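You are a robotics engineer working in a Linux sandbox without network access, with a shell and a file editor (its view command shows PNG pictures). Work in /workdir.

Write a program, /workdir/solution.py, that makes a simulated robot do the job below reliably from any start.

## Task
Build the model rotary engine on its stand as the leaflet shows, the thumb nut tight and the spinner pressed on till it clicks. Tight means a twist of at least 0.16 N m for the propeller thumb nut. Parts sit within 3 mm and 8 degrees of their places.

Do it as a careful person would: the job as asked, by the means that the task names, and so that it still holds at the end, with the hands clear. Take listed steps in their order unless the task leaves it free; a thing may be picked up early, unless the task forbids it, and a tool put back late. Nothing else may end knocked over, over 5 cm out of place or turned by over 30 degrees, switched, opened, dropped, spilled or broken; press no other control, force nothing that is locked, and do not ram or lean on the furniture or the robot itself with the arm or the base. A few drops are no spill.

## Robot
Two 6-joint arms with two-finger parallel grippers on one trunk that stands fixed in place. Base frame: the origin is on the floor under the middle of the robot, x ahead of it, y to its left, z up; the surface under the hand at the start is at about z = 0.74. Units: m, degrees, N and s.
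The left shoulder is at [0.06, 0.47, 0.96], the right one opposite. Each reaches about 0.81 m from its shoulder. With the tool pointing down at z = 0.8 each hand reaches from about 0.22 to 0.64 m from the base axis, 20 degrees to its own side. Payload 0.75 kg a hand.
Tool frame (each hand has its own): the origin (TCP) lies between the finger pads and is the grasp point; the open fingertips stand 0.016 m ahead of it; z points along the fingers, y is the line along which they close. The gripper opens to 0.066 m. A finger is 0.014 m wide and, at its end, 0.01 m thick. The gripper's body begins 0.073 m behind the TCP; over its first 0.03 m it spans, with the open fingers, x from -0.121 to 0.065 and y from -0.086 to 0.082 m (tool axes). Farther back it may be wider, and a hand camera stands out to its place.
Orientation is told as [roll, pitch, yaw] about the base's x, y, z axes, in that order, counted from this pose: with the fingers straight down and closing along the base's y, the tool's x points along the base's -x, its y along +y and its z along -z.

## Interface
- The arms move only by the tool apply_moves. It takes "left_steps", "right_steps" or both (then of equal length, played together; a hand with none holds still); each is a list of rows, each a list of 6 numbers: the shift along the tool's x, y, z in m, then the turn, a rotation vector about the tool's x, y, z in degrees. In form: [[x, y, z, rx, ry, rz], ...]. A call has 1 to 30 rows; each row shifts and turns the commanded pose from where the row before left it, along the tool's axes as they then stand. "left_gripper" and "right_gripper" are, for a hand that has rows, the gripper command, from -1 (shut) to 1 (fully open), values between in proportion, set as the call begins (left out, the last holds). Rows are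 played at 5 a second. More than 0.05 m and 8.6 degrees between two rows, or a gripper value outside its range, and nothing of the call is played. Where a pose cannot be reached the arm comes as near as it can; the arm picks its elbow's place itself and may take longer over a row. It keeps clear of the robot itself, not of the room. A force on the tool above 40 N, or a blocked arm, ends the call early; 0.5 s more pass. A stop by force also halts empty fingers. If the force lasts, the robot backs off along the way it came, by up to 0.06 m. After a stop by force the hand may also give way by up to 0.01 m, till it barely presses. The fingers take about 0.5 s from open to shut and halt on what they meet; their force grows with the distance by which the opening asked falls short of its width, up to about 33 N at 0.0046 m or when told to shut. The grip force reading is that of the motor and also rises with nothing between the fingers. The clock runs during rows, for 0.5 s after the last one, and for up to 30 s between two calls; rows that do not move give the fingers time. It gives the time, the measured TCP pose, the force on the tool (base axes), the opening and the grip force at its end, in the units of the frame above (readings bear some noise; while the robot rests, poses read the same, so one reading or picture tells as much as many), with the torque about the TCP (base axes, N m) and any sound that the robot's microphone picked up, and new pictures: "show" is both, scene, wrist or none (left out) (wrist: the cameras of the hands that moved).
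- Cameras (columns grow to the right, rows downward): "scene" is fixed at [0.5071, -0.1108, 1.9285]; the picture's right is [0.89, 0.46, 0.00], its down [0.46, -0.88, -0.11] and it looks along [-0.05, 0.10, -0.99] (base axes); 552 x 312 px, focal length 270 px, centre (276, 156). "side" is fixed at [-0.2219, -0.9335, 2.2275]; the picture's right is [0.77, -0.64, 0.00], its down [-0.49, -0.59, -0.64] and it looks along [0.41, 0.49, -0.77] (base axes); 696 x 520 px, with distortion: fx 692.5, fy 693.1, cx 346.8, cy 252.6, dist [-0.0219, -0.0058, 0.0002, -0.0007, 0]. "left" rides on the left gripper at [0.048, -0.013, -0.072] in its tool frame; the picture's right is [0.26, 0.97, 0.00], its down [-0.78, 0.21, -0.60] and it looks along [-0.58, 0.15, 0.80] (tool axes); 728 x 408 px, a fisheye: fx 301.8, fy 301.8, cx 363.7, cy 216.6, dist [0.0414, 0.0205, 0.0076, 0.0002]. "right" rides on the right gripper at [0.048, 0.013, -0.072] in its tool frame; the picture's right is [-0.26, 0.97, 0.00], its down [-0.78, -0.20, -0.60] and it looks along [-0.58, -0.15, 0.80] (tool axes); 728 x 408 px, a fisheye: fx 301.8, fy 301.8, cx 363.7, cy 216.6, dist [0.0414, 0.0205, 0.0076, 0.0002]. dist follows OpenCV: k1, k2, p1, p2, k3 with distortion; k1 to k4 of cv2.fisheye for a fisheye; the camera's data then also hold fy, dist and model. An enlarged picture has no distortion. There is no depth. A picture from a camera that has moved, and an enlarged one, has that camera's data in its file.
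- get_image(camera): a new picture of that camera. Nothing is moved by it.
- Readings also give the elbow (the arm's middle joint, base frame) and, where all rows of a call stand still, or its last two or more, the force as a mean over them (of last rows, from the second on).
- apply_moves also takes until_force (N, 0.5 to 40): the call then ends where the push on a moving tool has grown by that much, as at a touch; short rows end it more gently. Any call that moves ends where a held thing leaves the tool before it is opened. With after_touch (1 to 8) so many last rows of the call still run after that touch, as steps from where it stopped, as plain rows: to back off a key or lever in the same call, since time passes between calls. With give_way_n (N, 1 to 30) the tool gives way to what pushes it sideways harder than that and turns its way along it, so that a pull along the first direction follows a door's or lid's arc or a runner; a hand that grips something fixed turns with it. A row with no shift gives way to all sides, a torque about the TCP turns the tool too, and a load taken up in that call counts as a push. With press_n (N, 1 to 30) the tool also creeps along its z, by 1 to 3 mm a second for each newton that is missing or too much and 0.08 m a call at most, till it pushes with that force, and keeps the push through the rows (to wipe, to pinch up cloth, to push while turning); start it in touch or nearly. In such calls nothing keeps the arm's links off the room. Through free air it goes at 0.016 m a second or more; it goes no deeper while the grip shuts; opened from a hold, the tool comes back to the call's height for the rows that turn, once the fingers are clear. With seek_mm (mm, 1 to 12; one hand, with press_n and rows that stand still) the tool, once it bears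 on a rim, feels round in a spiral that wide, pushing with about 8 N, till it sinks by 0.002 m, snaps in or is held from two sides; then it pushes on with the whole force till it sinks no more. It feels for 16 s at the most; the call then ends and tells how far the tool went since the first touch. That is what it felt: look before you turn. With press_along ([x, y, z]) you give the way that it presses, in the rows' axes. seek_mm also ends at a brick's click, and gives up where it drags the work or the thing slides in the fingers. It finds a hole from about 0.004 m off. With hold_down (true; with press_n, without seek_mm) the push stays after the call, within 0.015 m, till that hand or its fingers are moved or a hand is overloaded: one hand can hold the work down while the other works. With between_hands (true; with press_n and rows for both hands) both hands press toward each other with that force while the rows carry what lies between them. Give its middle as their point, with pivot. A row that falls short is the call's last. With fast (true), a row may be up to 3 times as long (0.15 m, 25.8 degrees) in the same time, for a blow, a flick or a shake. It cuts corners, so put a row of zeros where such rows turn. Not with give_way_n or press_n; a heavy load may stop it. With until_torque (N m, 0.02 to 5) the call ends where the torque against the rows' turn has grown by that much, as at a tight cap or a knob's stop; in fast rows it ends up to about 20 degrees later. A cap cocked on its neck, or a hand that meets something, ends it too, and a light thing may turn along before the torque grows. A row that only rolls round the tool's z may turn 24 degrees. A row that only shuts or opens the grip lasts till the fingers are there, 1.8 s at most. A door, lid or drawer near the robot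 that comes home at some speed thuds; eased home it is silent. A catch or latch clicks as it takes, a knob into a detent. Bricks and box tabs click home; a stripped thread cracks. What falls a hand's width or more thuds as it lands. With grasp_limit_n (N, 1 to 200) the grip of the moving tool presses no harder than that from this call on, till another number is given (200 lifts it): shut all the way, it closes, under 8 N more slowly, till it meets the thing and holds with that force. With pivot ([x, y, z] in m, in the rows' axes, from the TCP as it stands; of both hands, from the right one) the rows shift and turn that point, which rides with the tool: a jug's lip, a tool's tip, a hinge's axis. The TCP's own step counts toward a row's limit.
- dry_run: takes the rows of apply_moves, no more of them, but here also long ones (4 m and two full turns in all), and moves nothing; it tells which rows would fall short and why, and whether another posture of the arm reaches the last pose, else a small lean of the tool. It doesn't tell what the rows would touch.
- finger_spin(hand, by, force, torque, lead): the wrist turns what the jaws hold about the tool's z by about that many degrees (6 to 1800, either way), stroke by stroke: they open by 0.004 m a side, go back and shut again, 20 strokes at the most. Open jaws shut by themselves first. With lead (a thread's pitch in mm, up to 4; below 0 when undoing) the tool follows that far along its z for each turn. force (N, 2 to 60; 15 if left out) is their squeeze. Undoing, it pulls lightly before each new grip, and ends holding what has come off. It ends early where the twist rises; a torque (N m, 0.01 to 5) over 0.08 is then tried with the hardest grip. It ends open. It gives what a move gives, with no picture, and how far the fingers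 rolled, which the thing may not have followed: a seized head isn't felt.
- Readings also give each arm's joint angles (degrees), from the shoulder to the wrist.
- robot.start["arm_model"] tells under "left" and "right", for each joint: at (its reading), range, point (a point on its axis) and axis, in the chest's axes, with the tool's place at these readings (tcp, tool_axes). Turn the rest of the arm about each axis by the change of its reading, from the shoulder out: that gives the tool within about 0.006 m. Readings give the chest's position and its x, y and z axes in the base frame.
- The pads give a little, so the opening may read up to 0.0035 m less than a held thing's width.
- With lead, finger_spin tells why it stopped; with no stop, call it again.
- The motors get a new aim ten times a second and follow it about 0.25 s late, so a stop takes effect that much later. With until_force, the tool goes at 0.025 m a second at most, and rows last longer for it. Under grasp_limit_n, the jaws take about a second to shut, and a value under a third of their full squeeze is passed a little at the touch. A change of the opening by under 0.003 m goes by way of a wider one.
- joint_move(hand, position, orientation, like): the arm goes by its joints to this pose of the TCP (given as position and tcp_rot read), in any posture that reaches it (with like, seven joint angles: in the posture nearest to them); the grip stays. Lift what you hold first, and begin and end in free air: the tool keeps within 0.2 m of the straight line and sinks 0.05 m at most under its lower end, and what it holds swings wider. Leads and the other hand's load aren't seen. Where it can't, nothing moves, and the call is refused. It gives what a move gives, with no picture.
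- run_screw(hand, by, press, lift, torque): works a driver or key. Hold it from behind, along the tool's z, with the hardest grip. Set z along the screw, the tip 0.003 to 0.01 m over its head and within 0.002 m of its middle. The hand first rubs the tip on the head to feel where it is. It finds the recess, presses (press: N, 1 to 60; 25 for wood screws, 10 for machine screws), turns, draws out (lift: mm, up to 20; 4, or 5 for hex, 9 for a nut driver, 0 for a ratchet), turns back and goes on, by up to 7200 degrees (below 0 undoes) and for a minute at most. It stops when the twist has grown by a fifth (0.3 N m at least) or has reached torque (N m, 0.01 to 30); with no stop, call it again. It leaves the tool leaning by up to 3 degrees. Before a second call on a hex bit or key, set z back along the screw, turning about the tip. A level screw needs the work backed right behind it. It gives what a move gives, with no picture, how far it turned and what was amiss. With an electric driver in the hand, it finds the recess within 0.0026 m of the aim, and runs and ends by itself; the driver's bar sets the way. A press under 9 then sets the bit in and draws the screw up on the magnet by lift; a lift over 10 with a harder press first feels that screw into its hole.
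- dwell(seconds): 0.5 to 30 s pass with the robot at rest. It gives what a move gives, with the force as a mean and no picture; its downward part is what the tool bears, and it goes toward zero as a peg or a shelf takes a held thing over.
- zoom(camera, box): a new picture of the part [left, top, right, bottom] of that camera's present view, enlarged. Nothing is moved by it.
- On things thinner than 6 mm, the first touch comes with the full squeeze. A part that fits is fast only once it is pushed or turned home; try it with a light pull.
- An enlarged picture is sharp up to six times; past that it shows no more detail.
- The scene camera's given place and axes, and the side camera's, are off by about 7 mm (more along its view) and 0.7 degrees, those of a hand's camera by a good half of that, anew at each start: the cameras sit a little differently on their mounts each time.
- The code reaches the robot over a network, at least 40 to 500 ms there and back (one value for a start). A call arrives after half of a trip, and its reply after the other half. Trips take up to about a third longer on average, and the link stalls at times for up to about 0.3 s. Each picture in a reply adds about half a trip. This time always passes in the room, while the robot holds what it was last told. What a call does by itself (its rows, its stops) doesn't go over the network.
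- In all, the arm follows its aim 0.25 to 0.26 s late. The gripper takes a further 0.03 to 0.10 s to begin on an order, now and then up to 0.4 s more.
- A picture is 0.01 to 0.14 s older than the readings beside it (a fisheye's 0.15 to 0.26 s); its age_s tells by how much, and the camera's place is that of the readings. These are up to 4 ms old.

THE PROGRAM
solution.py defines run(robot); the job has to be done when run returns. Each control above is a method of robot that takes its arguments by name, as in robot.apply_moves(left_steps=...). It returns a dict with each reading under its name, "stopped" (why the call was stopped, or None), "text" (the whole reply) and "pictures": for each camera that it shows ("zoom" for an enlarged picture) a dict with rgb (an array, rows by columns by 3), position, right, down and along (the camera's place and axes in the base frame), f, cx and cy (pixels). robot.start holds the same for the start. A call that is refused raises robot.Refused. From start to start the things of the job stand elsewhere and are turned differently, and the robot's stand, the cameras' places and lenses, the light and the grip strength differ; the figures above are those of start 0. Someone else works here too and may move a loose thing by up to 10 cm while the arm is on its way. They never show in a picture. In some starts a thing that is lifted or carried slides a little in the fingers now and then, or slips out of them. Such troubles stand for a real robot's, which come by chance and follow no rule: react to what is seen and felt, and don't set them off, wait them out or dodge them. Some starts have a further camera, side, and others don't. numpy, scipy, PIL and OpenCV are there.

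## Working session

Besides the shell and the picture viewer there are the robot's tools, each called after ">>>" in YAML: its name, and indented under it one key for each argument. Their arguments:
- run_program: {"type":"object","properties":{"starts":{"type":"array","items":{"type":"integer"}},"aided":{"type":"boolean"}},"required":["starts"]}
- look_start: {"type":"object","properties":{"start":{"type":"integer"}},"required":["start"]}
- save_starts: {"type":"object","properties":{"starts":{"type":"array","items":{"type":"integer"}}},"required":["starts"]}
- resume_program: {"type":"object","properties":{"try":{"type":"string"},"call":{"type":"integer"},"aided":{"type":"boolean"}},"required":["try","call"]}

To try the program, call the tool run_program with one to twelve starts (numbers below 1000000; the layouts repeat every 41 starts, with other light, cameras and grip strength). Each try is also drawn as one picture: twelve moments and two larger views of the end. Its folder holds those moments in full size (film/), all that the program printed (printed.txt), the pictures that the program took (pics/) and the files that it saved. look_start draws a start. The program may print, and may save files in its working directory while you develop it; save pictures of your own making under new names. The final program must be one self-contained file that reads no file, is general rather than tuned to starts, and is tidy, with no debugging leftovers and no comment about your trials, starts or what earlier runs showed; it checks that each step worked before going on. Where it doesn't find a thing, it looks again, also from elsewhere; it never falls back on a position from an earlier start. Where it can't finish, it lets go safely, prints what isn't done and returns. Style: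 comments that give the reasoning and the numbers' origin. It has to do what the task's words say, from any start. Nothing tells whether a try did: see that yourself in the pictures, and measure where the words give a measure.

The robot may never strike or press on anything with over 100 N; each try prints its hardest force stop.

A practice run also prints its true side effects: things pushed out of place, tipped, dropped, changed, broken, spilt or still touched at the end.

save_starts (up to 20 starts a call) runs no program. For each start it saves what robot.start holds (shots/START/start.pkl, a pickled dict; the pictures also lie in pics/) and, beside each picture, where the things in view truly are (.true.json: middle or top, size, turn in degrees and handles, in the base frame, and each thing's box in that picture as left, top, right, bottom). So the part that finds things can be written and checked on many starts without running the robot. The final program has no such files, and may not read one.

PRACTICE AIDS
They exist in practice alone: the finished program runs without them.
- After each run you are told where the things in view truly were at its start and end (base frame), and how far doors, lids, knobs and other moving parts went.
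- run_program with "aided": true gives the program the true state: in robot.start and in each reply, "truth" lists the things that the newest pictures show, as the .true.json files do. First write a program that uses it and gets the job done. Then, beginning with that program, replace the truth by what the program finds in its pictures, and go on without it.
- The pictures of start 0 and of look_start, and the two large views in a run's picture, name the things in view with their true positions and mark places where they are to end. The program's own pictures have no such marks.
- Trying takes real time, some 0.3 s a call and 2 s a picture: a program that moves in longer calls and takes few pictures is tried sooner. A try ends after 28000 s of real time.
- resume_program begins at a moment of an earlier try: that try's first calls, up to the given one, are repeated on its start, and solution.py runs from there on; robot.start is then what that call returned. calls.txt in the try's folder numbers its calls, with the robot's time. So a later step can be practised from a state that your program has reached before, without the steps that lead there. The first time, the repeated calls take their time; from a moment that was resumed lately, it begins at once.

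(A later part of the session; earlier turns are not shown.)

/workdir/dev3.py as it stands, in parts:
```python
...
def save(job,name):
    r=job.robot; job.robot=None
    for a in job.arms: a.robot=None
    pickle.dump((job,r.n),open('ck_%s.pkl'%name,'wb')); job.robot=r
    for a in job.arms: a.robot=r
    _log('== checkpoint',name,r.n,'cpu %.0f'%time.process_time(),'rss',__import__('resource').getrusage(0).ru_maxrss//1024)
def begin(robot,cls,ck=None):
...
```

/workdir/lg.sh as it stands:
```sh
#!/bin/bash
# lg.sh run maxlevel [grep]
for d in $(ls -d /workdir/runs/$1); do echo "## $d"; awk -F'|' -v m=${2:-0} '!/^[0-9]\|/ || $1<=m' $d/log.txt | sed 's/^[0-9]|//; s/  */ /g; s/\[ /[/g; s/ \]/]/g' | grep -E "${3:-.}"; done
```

```bash
cd /workdir; cat src/c_arm.py
```

```text
from b_grid import *

# ---------------------------------------------------------------- the arms

HAND_DOWN = np.diag([-1.0, 1.0, -1.0])      # the tool's axes at roll, pitch and yaw 0
JOINTS = [0, 1, 3, 4, 5, 6]                 # the third of the seven readings belongs to no joint
FULL_OPENING = 66 * MM
KINK = np.arctan2(0.06, 0.3)                # the elbow lies this much ahead of the upper arm's own line


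class Trouble(Exception):
    """A step did not go as it should."""


class Arm:
    """One arm, with the errors of its readings learnt from what its camera sees.

    Poses are in the mat's frame: z = 0 on the mat, x and y along its grid, the origin near the robot's.
    Joint angles q are always those of the readings.
    """

    # What is learnt, with its spread as the task's words give it: six joint offsets, the place and
    # lean of the arm's foot, the camera's seat on the hand, and the sag of shoulder, elbow and wrist.
    SPREAD = np.r_[[2.5 * DEG] * 6, [15 * MM] * 2, 6 * MM, [1 * DEG] * 3, [4 * MM] * 3, [0.5 * DEG] * 3, [0.3 * DEG] * 3]
    # Each joint's stiffness in N m per radian, from the force readings against the joint's lag.
    STIFFNESS = np.array([100, 90, 200, 40, 100, 10.0])

    def __init__(self, robot, side, mat, sounds):
        self.robot, self.side, self.mat, self.sounds = robot, side, mat, sounds
        start = robot.start
        model, chest = start['arm_model'][side], pose(start['chest position'], np.transpose(start['chest axes']))
        self.at = np.radians(model['at'])[JOINTS]
        # Within its range, elbow and wrist are kept from going straight, where they follow badly.
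        self.low = np.maximum(np.radians(model['range'])[JOINTS, 0], np.radians([-180, -180, 28, -115, 7, -180]))
        self.high = np.minimum(np.radians(model['range'])[JOINTS, 1], np.radians([180, 180, 165, 115, 112, 180]))
        self.points = apply(chest, np.array(model['point'])[JOINTS])
        self.axes = unit(np.array(model['axis'])[JOINTS]) @ chest[:3, :3].T
        self.home = self.read_pose(start)
        self.lens = start['pictures'][side]
        self.seat = inv(self.home) @ camera_pose(self.lens)
        self.shoulder = apply(inv(mat), self.points[1])
        self.errors = np.zeros(len(self.SPREAD))
        self.sightings, self.calibrated = [], False
        self.q = self.at.copy()
        self.aim = self.at.copy()
        self.slack = np.zeros(6)            # how far the middle of each joint's play lies off the expected
        self.command = self.home.copy()
        self.opening, self.squeeze = start[side + '_opening'], 0.0
        self.stopped, self.twist = None, 0.0

    # ---- kinematics

    def read_pose(self, reply):
        axes = Rotation.from_euler('xyz', reply[self.side + '_tcp_rot'], degrees=True).as_matrix()
        return pose(reply[self.side + '_position'], axes @ HAND_DOWN)

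    def chain(self, q):
        """The tool's pose by the robot's own model, and each joint's axis and a point on it."""
        R, t = np.eye(3), np.zeros(3)
        axes, points = np.empty((6, 3)), np.empty((6, 3))
        for j in range(6):
            axes[j], points[j] = R @ self.axes[j], R @ self.points[j] + t
            R = R @ turn(self.axes[j] * (q[j] - self.at[j]))
            t = points[j] - R @ self.points[j]
        return pose(t, R) @ self.home, axes, points

    def foot(self, errors):
        return inv(self.mat) @ pose(self.points[1] + errors[6:9], turn(errors[9:12])) @ pose(-self.points[1])

    def true_chain(self, q, errors=None):
        """The same, in the mat's frame and with the errors learnt."""
        e = self.errors if errors is None else errors
        lean = np.array([q[1] + KINK, q[1] + q[2], q[1] + q[2] + q[4]])      # of upper arm, forearm and hand
        load = np.cumsum((np.sin(lean) * [1.0, 0.7, 0.2])[::-1])[::-1]
        T, axes, points = self.chain(q + e[:6] + np.array([0, e[18] * load[0], e[19] * load[1], 0, e[20] * load[2], 0]))
        foot = self.foot(e)
        return foot @ T, axes @ foot[:3, :3].T, apply(foot, points)

    def camera_seat(self, errors=None):
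        e = self.errors if errors is None else errors
        return nudged(self.seat, e[12:18])

    def camera(self, q=None):
        return self.true_chain(self.q if q is None else q)[0] @ self.camera_seat()

    def tool(self, q=None):
        return self.true_chain(self.q if q is None else q)[0]

    @staticmethod
    def jacobian(T, axes, points):
        return np.c_[np.cross(axes, T[:3, 3] - points), axes].T

    def _solve(self, chain, T, q):
        for _ in range(25):
            here, axes, points = chain(q)
            miss = gap(here, T)
            if np.abs(miss).max() < 2e-6:
                return q
            J = self.jacobian(here, axes, points)
            step = np.linalg.solve(J.T @ J + 1e-7 * np.eye(6), J.T @ miss)
            q = q + step * min(1, 0.4 / np.abs(step).max())
        return None

    def rough(self, poses):
        """Joint angles for many tool poses at once, elbow up and wrist unflipped, from the arm's triangle.

        A pose beyond reach gives a straight elbow, which the limits rule out.
        """
        poses = inv(self.foot(self.errors)) @ poses
        upper, fore, hand = self.points[2] - self.points[1], self.points[4] - self.points[2], self.home[:3, 3] - self.points[4]
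        y, z = poses[..., :3, 1], poses[..., :3, 2]
        to_wrist = poses[..., :3, 3] - norm(hand) * z - self.points[1]
        reach, a, b = norm(to_wrist), norm(upper), norm(fore)
        elbow = np.arccos(np.clip((reach ** 2 - a ** 2 - b ** 2) / (2 * a * b), -1, 1))
        lean = np.arccos(to_wrist[..., 2] / reach) - np.arctan2(b * np.sin(elbow), a + b * np.cos(elbow))
        azimuth = np.arctan2(to_wrist[..., 1], to_wrist[..., 0])
        forearm = radial(azimuth) * np.sin(lean + elbow)[..., None] + Z * np.cos(lean + elbow)[..., None]
        level, hinge = radial(azimuth + np.pi / 2), unit(np.cross(forearm, z))

        def angle(u, v, axis):
            return np.arctan2(np.sum(np.cross(u, v) * axis, -1), np.sum(u * v, -1))

        return np.stack([azimuth * self.axes[0, 2], lean - KINK, elbow + KINK,
                         angle(level, hinge, forearm) * np.sign(self.axes[3] @ fore), angle(forearm, z, hinge),
                         angle(hinge, y, z) * np.sign(self.axes[5] @ hand)], -1) - self.errors[:6]

    def solve(self, T, spare=3 * DEG):
        """The joint angles for a tool pose; None where there are none."""
        q = self.rough(T)
        q = self._solve(self.true_chain, T, q) if self.within_limits(q, spare - 4 * DEG) else None
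        return q if q is not None and self.within_limits(q, spare) else None

    def within_limits(self, q, spare=3 * DEG):
        return np.all((q > self.low + spare) & (q < self.high - spare), -1)

    def toward(self, T, q):
        """Joint angles near q for a pose on the way: its place counts, its orientation may give."""
        first, W = q, np.diag([1, 1, 1, 0.01, 0.01, 0.01])
        for _ in range(5):
            here, axes, points = self.true_chain(q)
            J = self.jacobian(here, axes, points)
            step = np.linalg.solve(J.T @ W @ J + 1e-4 * np.eye(6), J.T @ W @ gap(here, T) + 1e-4 * (first - q))
            q = np.clip(q + step * min(1, 0.4 / max(np.abs(step).max(), 1e-9)), self.low, self.high)
        return q

    def strain(self, poses):
        """How awkward each pose is: 0 for an easy one, infinite out of reach."""
        q = self.rough(poses)
        _, _, elbow, roll, pitch, spin = np.moveaxis(q, -1, 0) / DEG
        over = np.maximum([(55 - elbow) / 15, (elbow - 135) / 15, (28 - pitch) / 12, (pitch - 95) / 10, (abs(spin) - 140) / 25], 0)
        return np.where(self.within_limits(q, 5 * DEG), (over ** 2).sum(0) + 0.5 * (roll / 90) ** 2, np.inf)

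    # ---- learning the errors

    def sight(self, view):
        """Notes where the mat's grid shows the camera to be, up to whole squares. Says whether it did."""
        C = fit_grid(view, view.pose, 0.03 if self.calibrated else 0.2)
        if C is None or self.calibrated and norm(gap(view.pose, C)[:3]) > 6 * MM:
            return False
        H = grid_terms(view, C, 0.5)[0] / 0.3 ** 2 + np.diag(np.r_[[1.0] * 3, [0.01] * 3])
        floor = np.diag(np.r_[[0.2 * MM] * 3, [0.04 * DEG] * 3] ** 2)       # what the model leaves unexplained
        self.sightings = self.sightings[:8] + self.sightings[8:][-24:] + [(view.q, C, np.linalg.inv(H) + floor)]
        if self.calibrated:
            self.refit()
            view.pose = self.camera(view.q)
        return True

    def calibrate(self, phase=None):
        """Settles on which square each sighting lies, and returns where the grid lies against the robot's axes.

        The lines' directions and spacing alone fix the errors to a few millimetres, which tells the squares.
        """
        self.refit(False)
        misses = np.array([gap(self.camera(q), C)[:2] for q, C, _ in self.sightings])
        own = np.angle(np.exp(2j * np.pi * misses / GRID).sum(0)) / (2 * np.pi) * GRID
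        own = own if phase is None else phase + wrap(own - phase, GRID)
        self.sightings = [(q, shifted(C, np.r_[own + wrap(miss - own, GRID) - miss, 0]), covariance)
                          for (q, C, covariance), miss in zip(self.sightings, misses)]
        self.refit()
        self.refit()
        self.calibrated = True
        return own

    def shift_frame(self, by):
        """Takes all sightings to lie some whole squares farther along the grid."""
        self.sightings = [(q, shifted(C, by), covariance) for q, C, covariance in self.sightings]
        self.errors[6:9] += by
        self.refit()

    def refit(self, squares_known=True):
        for _ in range(2 if squares_known else 4):
            H, g = np.diag(self.SPREAD ** -2), self.errors / self.SPREAD ** 2
            for q, C, covariance in self.sightings:
                miss, J = self._sighting_terms(q, C)
                W = np.linalg.inv(covariance + (0 if squares_known else np.diag([1.0, 1.0, 0, 0, 0, 0])))
                if self.calibrated:
                    W = W / (1 + miss @ W @ miss / 50)
                H, g = H + J.T @ W @ J, g + J.T @ W @ miss
            self.errors = self.errors - np.linalg.solve(H, g)

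    def _sighting_terms(self, q, C):
        T, axes, points = self.true_chain(q)
        here = T @ self.camera_seat()
        joints = self.jacobian(here, axes, points)
        lean = np.array([q[1] + KINK, q[1] + q[2], q[1] + q[2] + q[4]])
        load = np.cumsum((np.sin(lean) * [1.0, 0.7, 0.2])[::-1])[::-1]
        foot = self.jacobian(here, np.eye(3), points[1])
        J = np.c_[joints, np.eye(6)[:, :3], foot, np.kron(np.eye(2), T[:3, :3]), joints[:, [1, 2, 4]] * load]
        return gap(C, here), J

    # ---- moving

    def _heard(self, reply):
        """Joint angles and pose are each rounded; together they tell the angles more finely."""
        rough = q = np.radians(reply[self.side + '_joint angles'])[JOINTS]
        read, W = self.read_pose(reply), np.diag(np.r_[[0.06 * MM] * 3, [0.04 * DEG] * 3] ** -2)
        for _ in range(2):
            T, axes, points = self.chain(q)
            J, firm = self.jacobian(T, axes, points), (0.04 * DEG) ** -2
            q = q + np.linalg.solve(J.T @ W @ J + firm * np.eye(6), J.T @ W @ gap(T, read) + firm * (rough - q))
        self.q = q
        self.opening, self.squeeze = reply[self.side + '_opening'], reply[self.side + '_gripper_force']
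        self.stopped, self.twist = reply['stopped'], reply[self.side + '_torque'][2]
        self.sounds += re.findall(r'\w+', ' '.join(re.findall(r'^heard:(.*)', reply['text'], re.MULTILINE)))
        if self.stopped:        # a stop leaves the commanded pose at the measured one
            self.aim, self.command = q.copy(), read

    def jump(self, q):
        """Goes by the joints to these angles. As the pose is told outright, the commanded pose is then known."""
        T = self.chain(q)[0]
        angles = Rotation.from_matrix(T[:3, :3] @ HAND_DOWN).as_euler('xyz', degrees=True)
        self.aim, self.command = q.copy(), T
        self._heard(self.robot.joint_move(hand=self.side, position=T[:3, 3].tolist(), orientation=angles.tolist(),
                                          like=np.insert(q / DEG, 2, 0).tolist()))

    def play_of(self, q):
        """The middle and the half width of the band of aim less angle in which friction holds each joint still.

        The arm's weight bears on the shoulder's band in proportion to the reach.
        """
        reach = 0.3 * (np.sin(q[1] + KINK) + np.sin(q[1] + q[2])) + 0.1 * np.sin(q[1] + q[2] + q[4])
        middle = np.array([0, -0.45 - 1.85 * reach, -0.3, 0, 0, 0]) * DEG
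        return middle + self.slack, np.array([0.15, 0.75 + 0.75 * reach, 0.33, 0.1, 0.2, 0.15]) * DEG

    def send(self, poses, opening=None, still=0, **options):
        """Sends the commanded pose through a list of poses. Rows are rounded as the robot rounds them."""
        rows = []
        for T in poses:
            step = inv(self.command) @ T
            shift, roll = np.round(step[:3, 3], 4), np.round(turn_of(step) / DEG, 2)
            rows.append([*shift.tolist(), *roll.tolist()])
            self.command = self.command @ pose(shift, turn(roll * DEG))
        rows += [[0.0] * 6] * max(still, not rows)
        if opening is not None:
            options[self.side + '_gripper'] = float(np.clip(2 * opening / FULL_OPENING - 1, -1, 1))
        for first in range(0, len(rows), 30):
            self._heard(self.robot.apply_moves(**{self.side + '_steps': rows[first:first + 30]}, **options))
            if self.stopped:
                break

    def play(self, aims, **options):
        """Sends the arm through a list of joint aims, in rows within the allowed size."""
        poses = [self.command]
        for aim in aims:
            count = 1
            while True:
                more = [self.chain(self.aim + (aim - self.aim) * (i + 1) / count)[0] for i in range(count)]
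                steps = np.array([gap(a, b) for a, b in zip(poses[-1:] + more, more)])
                size = max(norm(steps[:, :3]).max() / 0.049, norm(steps[:, 3:]).max() / (8.5 * DEG))
                if size <= 1:
                    break
                count = int(np.ceil(count * size))
            poses += more
            self.aim = aim.copy()
        self.send(poses[1:], **options)

    def _note_play(self, way):
        """A joint that has just turned one way rests at that edge of its band; any other lies inside it."""
        middle, half = self.play_of(self.q)
        lag = self.aim - self.q - middle
        self.slack = np.clip(self.slack + np.where(way != 0, lag - way * half, lag - np.clip(lag, -half, half)),
                             -0.8 * DEG, 0.8 * DEG)

    def straining(self, force):
        """How far the joints' aims must lead for the tool to push with a force."""
        return self.jacobian(*self.true_chain(self.q))[:3].T @ force / self.STIFFNESS

    def give(self, force):
        """How far a free tool moves when told to push with a force."""
        return self.jacobian(*self.true_chain(self.q))[:3] @ self.straining(force)

    def follow(self, path, learn=False, push=np.zeros(3), **options):
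        """Moves through joint angles, each joint led by its play in the direction that it turns."""
        aims, last, start = [], self.q, self.q
        lead = self.aim - self.q
        for q in path:
            middle, half = self.play_of(q)
            way = np.clip((q - last) / (0.06 * DEG), -1, 1)
            lead = middle + way * half + (1 - np.abs(way)) * np.clip(lead - middle, -half, half)
            aims.append(q + lead + self.straining(push))
            last = q
        self.play(aims, **options)
        if learn and not self.stopped:
            self._note_play(np.where((np.abs(way) == 1) & ((self.q - start) * way > 0.1 * DEG), way, 0))

    def creep(self, by, weights=(1, 1, 0.3), learn=True, **options):
        """Shifts the tool a little without a turn of the commanded pose, which would land about 1 mm astray.

        The shift to command is the one whose effect, through the joints' play, comes nearest.
        """
        to_aims = np.linalg.inv(self.jacobian(*self.chain(self.aim)))[:, :3]
        J, (middle, half), start = self.jacobian(*self.true_chain(self.q))[:3], self.play_of(self.q), self.q
        lattice = np.stack(np.meshgrid(*[np.arange(-7, 8)] * 3), -1).reshape(-1, 3)
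        best = np.array(by, float)
        for pitch in (1.2 * MM, 0.3 * MM, 0.1 * MM):
            shifts = best + lattice * pitch
            lag = self.aim + shifts @ to_aims.T - start - middle
            effect = (lag - np.clip(lag, -half, half)) @ J.T
            best = shifts[np.argmin(norm((effect - by) * weights) ** 2 + 0.001 * norm(shifts - by) ** 2)]
        self.aim = self._solve(self.chain, shifted(self.command, best), self.aim)
        self.send([shifted(self.command, best)], **options)
        if learn and not self.stopped:
            self._note_play(np.where(np.abs(self.q - start) > 0.08 * DEG, np.sign(self.q - start), 0))

    def settle(self, T, within=1 * MM, height=1.5 * MM, lean=1 * DEG, tries=8):
        """Brings the tool to a pose nearby, by its readings. Says whether it got there."""
        for _ in range(tries):
            miss = gap(self.tool(), T)
            if norm(miss[:2]) < within and abs(miss[2]) < height and norm(miss[3:]) < lean:
                return True
            if norm(miss[3:]) > lean or miss[2] > height or norm(miss[:3]) > 6 * MM:
                q = self.solve(T, 0)
                if q is None:
                    return False
                self.follow([q], learn=True, still=1)
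            else:
                self.creep(np.r_[miss[:2], min(miss[2], 0)], still=1)
            if self.stopped:
                return False
        return False

    def sink(self, T, step=8 * MM, within=0.7 * MM, way=Z):
        """Lowers the tool onto a pose, from a direction, in short steps steered by the readings. Returns the height left.

        Each step asks only for itself, so that what holds the tool up is pressed with a few newtons at most.
        """
        stalls = 0
        while stalls < 2:
            miss = gap(self.tool(), T)[:3]
            if miss[2] > -within:
                break
            down, height = min(max(-0.8 * miss[2], 1 * MM), step), self.tool()[2, 3]
            aside = miss + way / way[2] * max(-miss[2] - down, 0)
            self.creep(np.r_[aside[:2] * (not stalls), -down - 2 * MM * stalls], learn=not stalls)
            stalls = stalls + 1 if height - self.tool()[2, 3] < 0.25 * down or self.stopped else 0
            log('   sink', gap(T, self.tool()) / U, self.stopped or '', level=2)  #dev
        return self.tool()[2, 3] - T[2, 3]

    def stir(self, T, radius, first):
        """Lowers the tool onto a pose while it goes to and fro in a star round it, beginning in a direction."""
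        start = self.tool()[2, 3] - T[2, 3]
        for i in range(8):
            miss = gap(self.tool(), shifted(T, radius * radial(first + i * 225 * DEG) + Z * start * (7 - i) / 8))[:3]
            self.creep(np.r_[miss[:2], np.clip(miss[2], -1.5 * MM, 0)], learn=False)
            log('   stir', gap(T, self.tool()) / U, self.stopped or '', level=2)  #dev
            if self.stopped:
                return

    def line(self, T, step=0.04, start=None):
        """Joint angles along the straight way to a tool pose; None if that pose is out of reach."""
        start = self.q if start is None else start
        goal, here = self.solve(T, 0), self.tool(start)
        if goal is None:
            return None
        count = int(max(1, np.ceil(norm(T[:3, 3] - here[:3, 3]) / step), np.ceil(np.abs(goal - start).max() / (8 * DEG))))
        path = []
        for i in range(1, count):
            q = start + (goal - start) * i / count
            path.append(self.toward(pose(here[:3, 3] + (T[:3, 3] - here[:3, 3]) * i / count, self.tool(q)[:3, :3]), q))
        return path + [goal]

    # ---- looking

    def rest(self):
        """Waits till the arm has all but stopped, and reads where."""
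        for _ in range(6):
            before = self.tool()
            self.send([])
            if norm(gap(before, self.tool())[:3]) < 0.5 * MM:
                return

    def zoom(self, box):
        """An enlarged picture, taken at rest, since a picture is older than the readings."""
        self.rest()
        view = View(self.robot.zoom(camera=self.side, box=[int(round(b)) for b in box])['pictures']['zoom'])
        view.q, view.side, view.opening = self.q.copy(), self.side, self.opening
        self.place(view)
        return view

    def zoom_on(self, points, margin=6):
        """An enlarged picture of some points in the mat's frame."""
        pixels = to_pixels(self.lens, apply(inv(self.camera()), points))
        size = np.array(self.lens['rgb'].shape[1::-1])
        low = np.clip(pixels.min(0) - margin, 0, size - 40)
        return self.zoom([*low, *np.clip(pixels.max(0) + margin, low + 40, size)])

    def place(self, view):
        """Works out anew where a picture of this arm's was taken, with all that has been learnt since."""
        view.pose, view.tool = self.camera(view.q), self.tool(view.q)

    def looking(self, target, distance, swing=0.0, lean=0.0, aside=0.0):
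        """The most upright tool pose in reach that shows a point in the open space just ahead of the fingers.

        The line of sight leans away from the shoulder by lean at least, and sideways by aside; swing turns
        the hand about it.
        """
        eye = self.seat[:3, 3]
        ray = unit([0, 0, 0.085] - eye)
        upright = turn(unit(np.cross(HAND_DOWN @ ray, -Z)) * np.arccos(ray[2])) @ HAND_DOWN
        outward = turn(Z * np.arctan2(*(target - self.shoulder)[1::-1]))
        for angle in np.arange(lean, 75 * DEG, 5 * DEG):
            R = outward @ turn(-Y * angle) @ turn(X * aside) @ turn(Z * swing) @ upright
            T = pose(target - R @ (eye + ray * distance), R)
            if self.strain(T) < 2.5:
                return T
        return None
```

```bash
cd /workdir; cat src/g_find.py src/f_survey.py
```

```text
from f_survey import *

# ---------------------------------------------------------------- finding things in pictures

# Colours against the mat's in the same picture, which takes out the light and the camera's cast:
# log(red / green), log(blue / green), their spreads, and the range of log(green).
COLOURS = {'steel': (0.28, 0.21, 0.10, 0.10, 0.15, 1.5), 'dark': (0.28, 0.20, 0.10, 0.10, -3, -0.2),
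           'grey': (0.28, 0.22, 0.13, 0.13, -3, 1.5), 'paper': (0.28, 0.17, 0.10, 0.12, 0.2, 1.5),
           'red': (1.0, 0.09, 0.22, 0.12, -1.2, 0.3), 'copper': (0.85, -0.36, 0.18, 0.2, -0.9, 0.5),
           'wood': (0.72, -0.03, 0.22, 0.15, -0.9, 0.35), 'brass': (0.42, -0.7, 0.15, 0.3, -0.4, 1.0),
           'bright brass': (0.36, -0.52, 0.17, 0.32, -0.5, 1.2), 'pine': (0.52, -0.25, 0.10, 0.14, -0.2, 0.8)}
MAT_COLOUR = np.array([100.0, 128.0, 101.0])       # for a picture with no mat in it


def likeness(view, rgb, colour):
    """How well pixels of a view match a named colour, from 0 to 1. Polished metal may glare white."""
    if not hasattr(view, 'mat_colour'):
        pixels = view.rgb[::4, ::4].reshape(-1, 3)
        green = pixels[is_mat(pixels)]
        view.mat_colour = np.median(green, 0) if len(green) > 500 else MAT_COLOUR
    tone = np.log((rgb + 4.0) / (view.mat_colour + 4))
    u, v, du, dv, low, high = COLOURS[colour]
    light = tone[..., 1]
    match = np.exp(-0.5 * (((tone[..., 0] - light - u) / du) ** 2 + ((tone[..., 2] - light - v) / dv) ** 2
                           + ((light - np.clip(light, low, high)) / 0.15) ** 2))
    return np.maximum(match, 0.6 * (rgb[..., :2].min(-1) > 240)) if colour == 'steel' or 'brass' in colour else match


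# The polished spinner mirrors the mat at its rim, and shows best by the lamps' glints, which fade outward.
GLINT_HEIGHT, GLINT_RINGS = 18 * MM, (2, 6, 10.5)


def glint(rings):
    """A score from the log brightness on those three rings."""
    return 2 * np.minimum(rings[0] - rings[1], 1.5 * (rings[1] - rings[2]))


def own_fingers(view):
    """The fingers in the camera's frame."""
    if not hasattr(view, 'fingers'):
        view.fingers = Shape().add(fingers_shape(view.opening), inv(view.pose) @ view.tool, edges=False)
    return view.fingers


def cover_of(view, others):
    """All that may hide a thing, in the camera's frame: the fingers, and other shapes, each given with its pose."""
    cover = Shape().add(own_fingers(view))
    for shape, T in others:
        cover.add(shape, inv(view.pose) @ T, edges=False)
    return cover


def shows(view, points):
    """Which points are in the picture and clear of the fingers."""
    p = apply(inv(view.pose), points)
    return view.inside(view.project(p), 2) & (p[:, 2] > 0.02) & ~own_fingers(view).hides(p, np.zeros(3), 2 * MM)


def colours_at(view, points):
    pixels = np.clip(view.project(apply(inv(view.pose), points)), 0, view.size - 1).astype(int)
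    return view.rgb[pixels[:, 1], pixels[:, 0]]


class Thing:
    """A thing's pose in the mat's frame, with its covariance."""

    def __init__(self, kind, T, spread):
        self.kind, self.pose, self.spread = kind, T, spread
        self.share, self.placed = 0.0, False

    @property
    def middle(self):
        return apply(self.pose, self.kind.middle)

    @property
    def tilt(self):
        return np.arccos(np.clip(self.pose[2, 2], -1, 1))

    def cloud(self):
        return apply(self.pose, self.kind.cloud)

    def measure(self, view, reach=3 * MM, others=(), shape=None, about=None):
        """Takes in one picture, as a Kalman filter does. Returns the share of the edges found.

        about is the middle of what the picture shows of the thing.
        """
        to_camera, cover = inv(view.pose), cover_of(view, others)
        about = self.middle if about is None else about
        # What a single picture gets wrong, however sharp it is: depth and lean most of all.
        ray, lever = about - view.pose[:3, 3], np.eye(6)
        lever[:3, 3:] = np.cross(np.eye(3), about - self.pose[:3, 3])
        own = lever @ spread_of([0.15 * MM, 0.15 * MM, self.kind.blur * norm(ray)], np.array([0.6, 0.6, 0.25]) * DEG,
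                                np.column_stack([*square_to(unit(ray)), unit(ray)])) @ lever.T
        B, prior = np.kron(np.eye(2), to_camera[:3, :3]), self.spread + own + view.doubt
        T, H, share = fit_shape(view, shape or self.kind.sketch, to_camera @ self.pose, B @ prior @ B.T, reach, cover)
        gain = self.spread @ np.linalg.inv(prior)
        learnt = prior - np.linalg.inv(np.linalg.inv(prior) + B.T @ H @ B)
        self.pose = nudged(self.pose, gain @ gap(self.pose, view.pose @ T))
        self.spread = self.spread - gain @ learnt @ gain.T
        return share

    def slide_to_fit(self, views, others, ways, reach, pull=0.03):
        """Tries shifts along one or two ways, and makes the one at which the pictures show most of the edges.

        A shift by the whole reach must gain the share pull.
        """
        steps = np.arange(-reach, reach + 0.1 * MM, MM / 3)
        shifts = np.array(list(itertools.product(steps, repeat=len(ways)))) @ ways
        shares = np.mean([shares_shifted(view, self.kind.sketch, inv(view.pose) @ self.pose, shifts @ view.pose[:3, :3],
                                         cover_of(view, hiding)) for view, hiding in zip(views, others)], 0)
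        self.pose = shifted(self.pose, shifts[np.argmax(shares - pull * (norm(shifts) / reach) ** 2)])
        best = np.argmax(shares); log('   slid', shifts[best] / MM, '%.2f next %.2f' % (shares[best], shares[norm(shifts - shifts[best]) > 1.5 * MM].max()), level=2)  #dev

    def seen(self, views, T=None, width=1 * MM, shape=None, others=None):
        """The share of its edges that the pictures show. others gives for each of them what else may hide it."""
        T, shape = self.pose if T is None else T, shape or self.kind.sketch
        covers = map(cover_of, views, others) if others else map(own_fingers, views)
        return np.mean([share_seen(view, shape, inv(view.pose) @ T, width, cover) for view, cover in zip(views, covers)])

    def fit(self, views, reach=4 * MM):
        """Fits to several pictures, coarsely and then finely, and notes how much of the thing they show."""
        spread = self.spread
        for step in (reach, reach / 2):
            self.spread = spread
            for view in views:
                self.measure(view, step)
        self.share = self.seen(views, width=0.8 * MM)
        return self

    def colour_match(self, views):
        kind = self.kind
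        if kind is SPINNER:     # its edges are faint, so a good glint counts for more than a full match
            circle = apply(self.pose, Z * GLINT_HEIGHT) + np.multiply.outer(GLINT_RINGS, radial(np.arange(24) * 15 * DEG)) * MM
            rings = [[np.log(colours_at(view, points)[:, 2] + 20.0).mean() for points in circle] for view in views]
            return np.clip(4 * glint(np.mean(rings, 0)), 0, 1.6)
        radius = {RING: 0.8, PEG: 0.3}.get(kind, 0.6) * kind.radius
        points = apply(self.pose, radius * radial(np.arange(36) * 10 * DEG) + Z * kind.height)
        match = np.mean([np.percentile(likeness(view, colours_at(view, points), kind.colour), 65) for view in views])
        return min(1.0, 0.2 + 1.3 * match)


class Plan:
    """A view flattened onto a level plane, a millimetre to the pixel, for sliding templates over."""

    HEIGHT = 10 * MM

    def __init__(self, view, low, high):
        self.view = view
        rays = view.rays(view.size * [[0, 0], [0, 1], [1, 0], [1, 1]]) @ view.pose[:3, :3].T
        corners = view.pose[:2, 3] + rays[:, :2] * (view.pose[2, 3] - self.HEIGHT) / np.maximum(-rays[:, 2:], 0.4)
        self.origin = np.maximum(corners.min(0), low)
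        count = np.maximum((np.minimum(corners.max(0), high) - self.origin) / MM, 8).astype(int)
        points = np.stack(np.broadcast_arrays(*np.ix_(*map(np.arange, count)), 0), -1) * MM + [*self.origin, self.HEIGHT]
        coarse = points[::4, ::4]
        valid = shows(view, coarse.reshape(-1, 3)).reshape(coarse.shape[:2]).astype(np.float32)
        self.valid = cv2.erode(cv2.resize(valid, tuple(count[::-1])), np.ones((5, 5), np.uint8))
        blur = max(0.4 * view.f * MM / view.pose[2, 3], 0.5)
        self.rgb = cv2.remap(cv2.GaussianBlur(view.rgb, (0, 0), blur),
                             view.project(apply(inv(view.pose), points)).astype(np.float32), None, cv2.INTER_LINEAR)
        light = np.log(self.rgb.astype(np.float32) + 20)
        gx, gy = (cv2.Sobel(light, -1, i, 1 - i, scale=1 / 8) for i in (0, 1))
        power = (gx ** 2 + gy ** 2).sum(2) + 0.08 ** 2
        # Edges by twice their direction, so that dark on light and light on dark agree.
        self.edges = [part.sum(2) / power * self.valid for part in (gx ** 2 - gy ** 2, 2 * gx * gy)]
        self._colours = {}

    def mean(self, field, kernel):
        return cv2.filter2D(field, -1, (kernel / np.abs(kernel).sum()).astype(np.float32), borderType=cv2.BORDER_CONSTANT)

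    def colour(self, name):
        if name not in self._colours:
            self._colours[name] = likeness(self.view, self.rgb, name).astype(np.float32) * self.valid
        return self._colours[name]

    def round_score(self, kind):
        radius = kind.radius / MM
        x, y = np.mgrid[(slice(-int(radius) - 8, int(radius) + 9),) * 2]
        r, angle = np.hypot(x, y), 2 * np.arctan2(y, x)

        def circle(at):
            band = np.exp(-0.5 * ((r - at) / (0.5 + 0.02 * at)) ** 2)
            return 2 / np.pi * sum(self.mean(e, band * wave(angle)) for e, wave in zip(self.edges, (np.cos, np.sin)))

        inner = {RING: 16.4, STAND: 0, PEG: 0, PEDESTAL: 0}.get(kind, BORE)
        face, colour = (r > inner + bool(inner)) & (r < 0.9 * radius), self.colour(kind.colour)
        score = self.mean(colour, face * 1.0) - 0.7 * self.mean(colour, ((r > radius + 3) & (r < radius + 8)) * 1.0)
        return 0.4 * score + (0.4 * circle(radius) + 0.2 * circle(inner) if inner else 0.6 * circle(radius))

    def glint_score(self):
        r = np.hypot(*np.mgrid[-13:14, -13:14])
        light = np.log(self.rgb[..., 2].astype(np.float32) + 20)
        return (glint([self.mean(light, (np.abs(r - at) < 2) * 1.0) for at in GLINT_RINGS])
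                * cv2.erode(self.valid, np.uint8(r < 12), borderValue=0) * (self.mean(self.colour('steel'), (r < 4) * 1.0) > 0.3))

    def cylinder_score(self):
        """The best score over all directions, and that direction; worked out at half the resolution."""
        x, y = 2 * np.mgrid[-18:19, -18:19]
        grey = cv2.resize(self.colour('grey'), None, fx=0.5, fy=0.5, interpolation=cv2.INTER_AREA)
        angles, scores = np.arange(0, 180, 10) * DEG, []
        for angle in angles:
            along, across = np.abs(x * np.cos(angle) + y * np.sin(angle)), np.abs(y * np.cos(angle) - x * np.sin(angle))
            scores.append(2.4 * self.mean(grey, sum(weight * mask / mask.sum() for weight, mask in (
                (1, (along < 25) & (across < 9)), (-1, (along < 25) & (across > 12) & (across < 17)),
                (-0.4, (along > 29) & (along < 34) & (across < 9))))))
        size = self.valid.shape[::-1]
        return (cv2.resize(np.max(scores, 0), size, interpolation=cv2.INTER_CUBIC),
                cv2.resize(angles[np.argmax(scores, 0)], size, interpolation=cv2.INTER_NEAREST))

    def peaks(self, kind, least):
        """Likely places of a kind, each as its score, the place of its top's middle, and a direction."""
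        score, angle = self.cylinder_score() if kind is CYLINDER else (self.glint_score() if kind is SPINNER else self.round_score(kind), None)
        eye, found = self.view.pose[:3, 3], []
        for i, j in zip(*np.nonzero((score > least) & (score >= cv2.dilate(score, np.ones((15, 15), np.uint8))))):
            ray = np.r_[self.origin + np.array([i, j]) * MM, self.HEIGHT] - eye
            found.append((score[i, j], eye, ray, 0 if angle is None else angle[i, j]))
        return found


class Patch:
    """The part of a view round a cylinder, as votes for and against each pixel's being grey, or brass."""

    def __init__(self, view, point):
        self.view, self.to_camera = view, inv(view.pose)
        p = apply(self.to_camera, point)
        self.zoom = 2.5 * p[2] / MM / view.f        # to 2.5 pixels a millimetre
        self.corner = view.project(p) - 130 / self.zoom
        grid = (self.corner + np.stack(np.meshgrid(*[np.arange(260)] * 2), -1) / self.zoom).astype(np.float32)
        rgb = cv2.remap(cv2.GaussianBlur(view.rgb, (0, 0), max(0.4 / self.zoom, 0.5)), grid, None, cv2.INTER_LINEAR)
        valid = view.inside(grid) & (self.mask(own_fingers(view).solids, np.eye(4)) == 0)
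        self.grey = (np.minimum(3 * likeness(view, rgb, 'grey'), 2) - 1).astype(np.float32) * valid
        self.brass = (2 * likeness(view, rgb, 'brass')).astype(np.float32) * valid

    def mask(self, solids, T):
        mask = np.zeros((260, 260), np.uint8)
        for *_, corners in solids:
            pixels = np.clip((self.view.project(apply(T, corners)) - self.corner) * self.zoom, -2000, 2000)
            cv2.fillConvexPoly(mask, cv2.convexHull(np.int32(pixels * 16)), 1, shift=4)
        return mask

    def score(self, T):
        """About 1 where the cylinder's outline holds just the grey, and its spark plug lies on brass."""
        *body, plug = CYLINDER.sketch.solids
        body, plug = self.mask(body, self.to_camera @ T), self.mask([plug], self.to_camera @ T)
        return (np.sum(self.grey[body > 0]) + 4 * np.sum(self.brass[plug > body])) / (1050 * 2.5 ** 2)

    def merit(self, T):
        """From 0 to 1: grey inside the outline and not round it, and brass at the plug."""
        *body, plug = CYLINDER.sketch.solids
        body, plug = self.mask(body, self.to_camera @ T), self.mask([plug], self.to_camera @ T)
        near, far = (cv2.dilate(body, np.ones((n, n), np.uint8)) for n in (7, 25))
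        if not body.any():
            return 0.0
        brass = np.sum(self.brass[cv2.dilate(plug, np.ones((5, 5), np.uint8)) > 0]) / 100
        return (self.grey[body > 0].mean() - self.grey[far > near].mean()) / 2 * np.clip(0.75 + brass, 0, 1)


RESTING = spread_of([3 * MM, 3 * MM, 0.4 * MM], [0.4 * DEG, 0.4 * DEG, 5 * DEG])
LEANING = spread_of([4 * MM, 4 * MM, 5 * MM], [9 * DEG, 9 * DEG, 5 * DEG])


def best_turn(thing, views, angles, axis=Z, width=1.2 * MM):
    """Turns a thing about one of its axes by the angle at which the pictures show most of it."""
    thing.pose = max((thing.pose @ spun(axis * angle) for angle in angles), key=lambda T: thing.seen(views, T, width))


def climb(score, T, moves, sizes):
    """Tries moves of falling size on a pose for as long as they raise its score."""
    best = score(T)
    for size in sizes:
        for _ in range(8):
            before = best
            for move in moves:
                for way in (size, -size):
                    trial = move(T, way)
                    value = score(trial)
                    if value > best:
                        best, T = value, trial
                        break
            if best == before:
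                break
    return best, T


def fit_cylinder(views, guesses, exact=False):
    """A cylinder by its outline, since its many fins lead the edges astray.

    exact, for close views from two sides, goes on to its lean, its roll, and then all its edges.
    """
    centre = pose(X * 28 * MM)
    patches = [Patch(view, (guesses[0] @ centre)[:3, 3]) for view in views]

    def outline(T):
        return np.mean([patch.score(T) for patch in patches])

    def slide(way):
        return lambda T, by: shifted(T, way(T) * by * MM)

    def swing(axis):
        return lambda T, by: nudged(T @ centre, np.r_[0, 0, 0, axis(T) * by * 2 * DEG]) @ inv(centre)

    def across(T):
        return unit(np.cross(Z, T[:3, 0]))

    level = [slide(lambda T: T[:3, 0]), slide(across), swing(lambda T: Z)]
    T = max((climb(outline, T, level, (3, 1)) for T in guesses), key=lambda fit: fit[0])[1]
    thing = Thing(CYLINDER, T, LEANING)
    if exact:
        _, T = climb(outline, T, level + [slide(lambda T: unit(T[:3, 3] - views[0].pose[:3, 3])), swing(across)], (3, 1.5, 0.7))
        T = pose(T[:3, 3], np.column_stack([T[:3, 0], across(T), np.cross(T[:3, 0], across(T))]))
        rolls = [T @ spun(X * angle) for angle in np.arange(-135, 136, 7.5) * DEG]
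        thing.pose = max(rolls, key=lambda T: 3 * outline(T) + thing.seen(views, T, 1 * MM, CYLINDER_ENDS))
        for shape, reach in ((CYLINDER_ENDS, 2 * MM), (CYLINDER.shape, 1 * MM)):
            thing.spread = spread_of(1.5 * MM, [5 * DEG, 3 * DEG, 2 * DEG], thing.pose[:3, :3])
            for view in views:
                thing.measure(view, reach, shape=shape)
    thing.share = max(patch.merit(thing.pose) for patch in patches)
    return thing


def identify(kind, views, eye, ray, angle, floors):
    """The best fit of a kind that lies along a ray, either resting level on one of the floors or leaning."""
    height = GLINT_HEIGHT if kind is SPINNER else kind.height
    tops = [eye + ray * (floor + height - eye[2]) / ray[2] for floor in floors]
    if kind is CYLINDER:
        return fit_cylinder(views, [pose(top - 27 * MM * radial(way), turn(Z * way))
                                    for top in tops for way in (angle, angle + np.pi)])
    tries = []
    for top in tops:
        thing = Thing(kind, pose(top - Z * height), RESTING)
        if kind.fold:
            best_turn(thing, views[:2], np.arange(0, 360 / kind.fold, 3) * DEG, width=2 * MM)
        tries.append(thing.fit(views))
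    best = max(tries, key=lambda thing: thing.share)
    if kind.fold == 3 and kind is not STAND:        # spokes and slots come every 40 degrees, the holes every 120
        best_turn(best, views, NINTHS[:3])
    best = Thing(kind, best.pose, RESTING).fit(views, 2 * MM)
    if kind in (STAND, SPINNER, PEG, PEDESTAL):
        return best
    leaning = [Thing(kind, best.pose, LEANING).fit(views, 6 * MM)]
    if max(best.share, leaning[0].share) < 0.68 and best.colour_match(views) > 0.5:
        # It may lie over the mat's edge or on another thing, so other heights along the ray are tried too.
        seeds = [pose(eye + ray * (height + up * MM - eye[2]) / ray[2], turn(way * lean * DEG)) @ pose(-Z * height, best.pose[:3, :3])
                 for lean, ups in ((9, (-6, 0, 6, 12)), (18, (-5, 1, 7, 13, 19)), (30, (-2, 4, 10, 16, 22))) for up in ups
                 for way in radial(heading(best.pose) + np.arange(8) * 45 * DEG)]
        seeds.sort(key=lambda T: -best.seen(views[:2], T, 1.5 * MM))
        leaning += [Thing(kind, T, LEANING).fit(views, 4 * MM) for T in seeds[:4]]
    leaning = max(leaning, key=lambda thing: thing.share)
    return leaning if leaning.share > best.share + 0.05 else best


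def best_views(views, point, radius, count=3):
    """The views that show most of a round patch, the steepest and nearest first."""
    rim = point + radius * radial(np.arange(12) * 30 * DEG)
    shares = [shows(view, rim).mean() * (unit(view.pose[:3, 3] - point)[2] > 0.55) for view in views]
    ranked = sorted(zip(shares, views), key=lambda s: -s[0] + norm(s[1].pose[:3, 3] - point))
    return [view for share, view in ranked if share > 0.8 * max(shares) > 0][:count]
from e_parts import *

# ---------------------------------------------------------------- the first look round

TABLE = -9 * MM                         # the table's top against the mat's
MAT_SIZE = np.array([0.36, 0.86])
MAT_HEIGHT = 0.749                      # "about 0.74" and the mat's thickness; the grid then tells it exactly


def hand_down(position, yaw=0.0, pitch=0.0):
    return pose(position, turn(Z * yaw) @ turn(-Y * pitch) @ HAND_DOWN)


def find_mat(pictures):
    """The middle of the mat, roughly, from the room's cameras: where a box of its size holds most green."""
    pitch = 0.01
    x, y = np.arange(-0.1, 1.1, pitch), np.arange(-1.0, 1.0, pitch)
    points = np.stack(np.broadcast_arrays(x[:, None], y, MAT_HEIGHT), -1)
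    votes = np.zeros(points.shape[:2], np.float32)
    for picture in pictures:
        pixels = to_pixels(picture, apply(inv(camera_pose(picture)), points)).reshape(*votes.shape, 2)
        green = is_mat(cv2.blur(picture['rgb'], (3, 3))).astype(np.float32)
        votes += cv2.remap(green - 0.3, pixels.astype(np.float32), None, cv2.INTER_LINEAR)
    score = cv2.blur(votes, tuple(int(n) | 1 for n in MAT_SIZE[::-1] / pitch))
    i, j = np.unravel_index(np.argmax(score), score.shape)
    return np.array([x[i], y[j], 0]) if score[i, j] > 0.2 else None


def wide_view(arm):
    """The open space ahead of the fingers, about 50 degrees across."""
    return arm.zoom([205, 0, 485, 280] if arm.side == 'right' else [243, 0, 523, 280])
```

```bash
cd /workdir; for s in 410 411 412 415 423 427 432 449; do echo "== $s"; ./lg.sh "030*start$s" 0 'TROUBLE|checkpoint|Stopped' | awk -F'|' '{print}' | sed 's/== checkpoint //; s/rss.*//' | tr '\n' ';' | cut -c1-1500; echo; done
```

```text
== 410
## /workdir/runs/030_start410;42|72 survey 42 cpu 63 ;118|197 mounting_ring 118 cpu 82 ;195|308 intake_pipe_ring 195 cpu 110 ;280|412 crankcase 280 cpu 121 ;576|828 cylinder_1 576 cpu 235 ;748|1099 cylinder_2 748 cpu 311 ;1097|1697 cylinder_3 1097 cpu 542 ;1109|1722 TROUBLE no hand can take the cylinder as it lies;1137|1774 TROUBLE no hand can take the cylinder as it lies;1163|1827 TROUBLE no hand can take the cylinder as it lies;1189|1883 TROUBLE no hand can take the cylinder as it lies;1216|1938 TROUBLE no hand can take the cylinder as it lies;1271|2036 TROUBLE the cylinder is nowhere to be seen;1271|2036 Stopped, because the cylinder is nowhere to be seen. Not done: cylinder 4, cylinder 5, cylinder 6, cylinder 7, cylinder 8, cylinder 9, crankcase cover, push rod ring, propeller boss, propeller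, washer, thumb nut, spinner.;

== 411
## /workdir/runs/030_start411;42|78 survey 42 cpu 64 ;118|210 mounting_ring 118 cpu 82 ;188|317 TROUBLE the intake pipe ring and the stand do not show together;331|509 intake_pipe_ring 331 cpu 132 ;409|604 crankcase 409 cpu 140 ;434|646 TROUBLE the fingers do not get down beside the cylinder;466|703 TROUBLE the cylinder has been moved;502|765 TROUBLE the fingers do not get down beside the cylinder;629|953 cylinder_1 629 cpu 218 ;990|1579 cylinder_2 990 cpu 430 ;1413|2307 cylinder_3 1413 cpu 691 ;1424|2334 TROUBLE no hand can take the cylinder as it lies;1451|2383 TROUBLE no hand can take the cylinder as it lies;1477|2432 TROUBLE no hand can take the cylinder as it lies;1502|2481 TROUBLE no hand can take the cylinder as it lies;1526|2527 TROUBLE no hand can take the cylinder as it lies;1553|2577 TROUBLE no hand can take the cylinder as it lies;1553|2577 Stopped, because no hand can take the cylinder as it lies. Not done: cylinder 4, cylinder 5, cylinder 6, cylinder 7, cylinder 8, cylinder 9, crankcase cover, push rod ring, propeller boss, propeller, washer, thumb nut, spinner.;

== 412
## /workdir/runs/030_start412;42|71 survey 42 cpu 62 ;116|184 mounting_ring 116 cpu 78 ;199|302 intake_pipe_ring 199 cpu 111 ;277|388 crankcase 277 cpu 123 ;298|427 TROUBLE the left arm was stopped: stopped in row 1 (left hand): the force on the tool passed its limit at 41 N (the readings are from after the stop); the commanded pose is now the measured one;325|465 TROUBLE there is no free way for the left hand;623|916 TROUBLE no grasp brings the cylinder to its place;949|1389 TROUBLE no grasp brings the cylinder to its place;1183|1759 TROUBLE the fingers do not get down beside the cylinder;1572|2333 cylinder_1 1572 cpu 767 ;2112|3071 cylinder_2 2112 cpu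 1023 ;2381|3505 cylinder_3 2381 cpu 1175 ;2546|3715 cylinder_4 2546 cpu 1234 ;2704|3903 cylinder_5 2704 cpu 1272 ;2802|4031 TROUBLE the cylinder has shifted too far in the fingers;2906|4155 cylinder_6 2906 cpu 1325 ;2976|4247 cylinder_7 2976 cpu 1349 ;3091|4375 cylinder_8 3091 cpu 1377 ;3170|4478 cylinder_9 3170 cpu 1399 ;3208|4559 TROUBLE the propeller slipped out of the fingers;3309|4682 crankcase_cover 3309 cpu 1449 ;3386|4786 push_rod_ring 3386 cpu 1473 ;3459|4878 propeller_boss 3459 cpu 1490 ;3527|4974 propeller 3527 cpu 1516 ;3597|5068 washer 3597 cpu 1534 ;3940|5567 thumb_nut 3940 cpu 1579 ;4004|5650 spinner 4004 cpu 1595 ;

== 415
## /workdir/runs/030_start415;42|93 survey 42 cpu 62 ;69|171 TROUBLE the mounting ring slipped out of the fingers;171|339 mounting_ring 171 cpu 88 ;245|468 intake_pipe_ring 245 cpu 108 ;330|603 crankcase 330 cpu 121 ;468|842 cylinder_1 468 cpu 163 ;835|1543 TROUBLE no grasp brings the cylinder to its place;1210|2273 TROUBLE no grasp brings the cylinder to its place;1589|2951 TROUBLE no grasp brings the cylinder to its place;1981|3639 TROUBLE no grasp brings the cylinder to its place;2337|4328 TROUBLE no grasp brings the cylinder to its place;2726|5051 TROUBLE no grasp brings the cylinder to its place;2726|5051 Stopped, because no grasp brings the cylinder to its place. Not done: cylinder 2, cylinder 3, cylinder 4, cylinder 5, cylinder 6, cylinder 7, cylinder 8, cylinder 9, crankcase cover, push rod ring, propeller boss, propeller, washer, thumb nut, spinner.;

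== 423
## /workdir/runs/030_start423;44|73 survey 44 cpu 64 ;135|209 mounting_ring 135 cpu 83 ;210|316 intake_pipe_ring 210 cpu 111 ;353|467 crankcase 353 cpu 128 ;506|697 cylinder_1 506 cpu 188 ;590|808 cylinder_2 590 cpu 211 ;903|1400 TROUBLE no grasp brings the cylinder to its place;1218|2000 TROUBLE no grasp brings the cylinder to its place;1401|2270 cylinder_3 1401 cpu 795 ;1641|2599 cylinder_4 1641 cpu 896 ;1877|3026 cylinder_5 1877 cpu 1068 ;1957|3120 cylinder_6 1957 cpu 1085 ;2080|3288 cylinder_7 2080 cpu 1122 ;2170|3409 TROUBLE the cylinder has shifted too far in the fingers;2419|3799 cylinder_8 2419 cpu 1247 ;2491|3891 cylinder_9 2491 cpu 1265 ;2591|4005 crankcase_cover 2591 cpu 1289 ;2661|4104 push_rod_ring 2661 cpu 1312 ;2729|4196 propeller_boss 2729 cpu 1330 ;2799|4293 propeller 2799 cpu 1354 ;2863|4383 washer 2863 cpu 1372 ;3285|4969 thumb_nut 3285 cpu 1416 ;3354|5062 spinner 3354 cpu 1432 ;

== 427
## /workdir/runs/030_start427;42|66 survey 42 cpu 61 ;112|176 mounting_ring 112 cpu 76 ;182|278 intake_pipe_ring 182 cpu 105 ;261|372 crankcase 261 cpu 118 ;584|897 TROUBLE no grasp brings the cylinder to its place;758|1140 cylinder_1 758 cpu 384 ;1077|1674 TROUBLE no grasp brings the cylinder to its place;1434|2179 cylinder_2 1434 cpu 811 ;1504|2325 TROUBLE the fingers do not get down beside the cylinder;1681|2588 cylinder_3 1681 cpu 963 ;2141|3232 TROUBLE the cylinder does not find its way in;2242|3368 cylinder_4 2242 cpu 1220 ;2316|3475 cylinder_5 2316 cpu 1245 ;2442|3634 cylinder_6 2442 cpu 1280 ;2598|3826 cylinder_7 2598 cpu 1318 ;2675|3924 cylinder_8 2675 cpu 1337 ;3013|4430 TROUBLE no grasp brings the cylinder to its place;3337|4899 TROUBLE no grasp brings the cylinder to its place;3414|5009 TROUBLE the cylinder slipped out of the fingers;3619|5284 cylinder_9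 3619 cpu 1746 ;3647|5321 TROUBLE the crankcase cover slipped out of the fingers;3689|5373 TROUBLE the crankcase cover slipped out of the fingers;3715|5406 TROUBLE no hand can take the crankcase cover as it lies;3740|5437 TROUBLE no hand can take the crankcase cover as it lies;3766|5472 TROUBLE no hand can take the crankcase cover as it lies;3790|5507 TROUBLE no hand can take the crankcase cover as it lies;3790|5507 Stopped, because no hand can take the crankcase cover as it lies. Not done: crankcase cover, push rod ring, propeller boss, propeller, washer, thumb nut, spinner.;

== 432
## /workdir/runs/030_start432;42|76 survey 42 cpu 65 ;115|199 mounting_ring 115 cpu 79 ;303|474 intake_pipe_ring 303 cpu 141 ;444|636 crankcase 444 cpu 156 ;739|1258 TROUBLE no grasp brings the cylinder to its place;905|1547 cylinder_1 905 cpu 501 ;1247|2151 TROUBLE no grasp brings the cylinder to its place;1605|2735 TROUBLE no grasp brings the cylinder to its place;1797|3030 cylinder_2 1797 cpu 945 ;2002|3336 cylinder_3 2002 cpu 1019 ;2144|3550 cylinder_4 2144 cpu 1071 ;2315|3801 cylinder_5 2315 cpu 1116 ;2327|3824 TROUBLE no hand can take the cylinder as it lies;2352|3866 TROUBLE no hand can take the cylinder as it lies;2376|3906 TROUBLE no hand can take the cylinder as it lies;2401|3946 TROUBLE no hand can take the cylinder as it lies;2425|3986 TROUBLE no hand can take the cylinder as it lies;2450|4026 TROUBLE no hand can take the cylinder as it lies;2450|4026 Stopped, because no hand can take the cylinder as it lies. Not done: cylinder 6, cylinder 7, cylinder 8, cylinder 9, crankcase cover, push rod ring, propeller boss, propeller, washer, thumb nut, spinner.;

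== 449
## /workdir/runs/030_start449;42|71 survey 42 cpu 65 ;106|187 mounting_ring 106 cpu 84 ;216|329 intake_pipe_ring 216 cpu 119 ;320|442 crankcase 320 cpu 134 ;518|739 cylinder_1 518 cpu 224 ;694|1001 cylinder_2 694 cpu 299 ;808|1174 cylinder_3 808 cpu 352 ;924|1366 cylinder_4 924 cpu 404 ;1049|1543 cylinder_5 1049 cpu 449 ;1135|1655 cylinder_6 1135 cpu 471 ;1223|1779 cylinder_7 1223 cpu 497 ;1556|2296 cylinder_8 1556 cpu 665 ;1769|2562 cylinder_9 1769 cpu 720 ;1891|2733 crankcase_cover 1891 cpu 765 ;1964|2835 push_rod_ring 1964 cpu 789 ;2064|2961 propeller_boss 2064 cpu 812 ;2166|3085 propeller 2166 cpu 838 ;2196|3134 TROUBLE the washer is nowhere to be seen;2321|3294 washer 2321 cpu 884 ;2689|3845 thumb_nut 2689 cpu 929 ;2705|3869 TROUBLE the spinner has been moved;2736|3906 TROUBLE the spinner has been moved;2766|3944 TROUBLE the spinner has been moved;2797|3981 TROUBLE the spinner has been moved;2829|4020 TROUBLE the spinner has been moved;2862|4059 TROUBLE the spinner has been moved;2862|4059 Stopped, because the spinner has been moved. Not done: spinner.;
```

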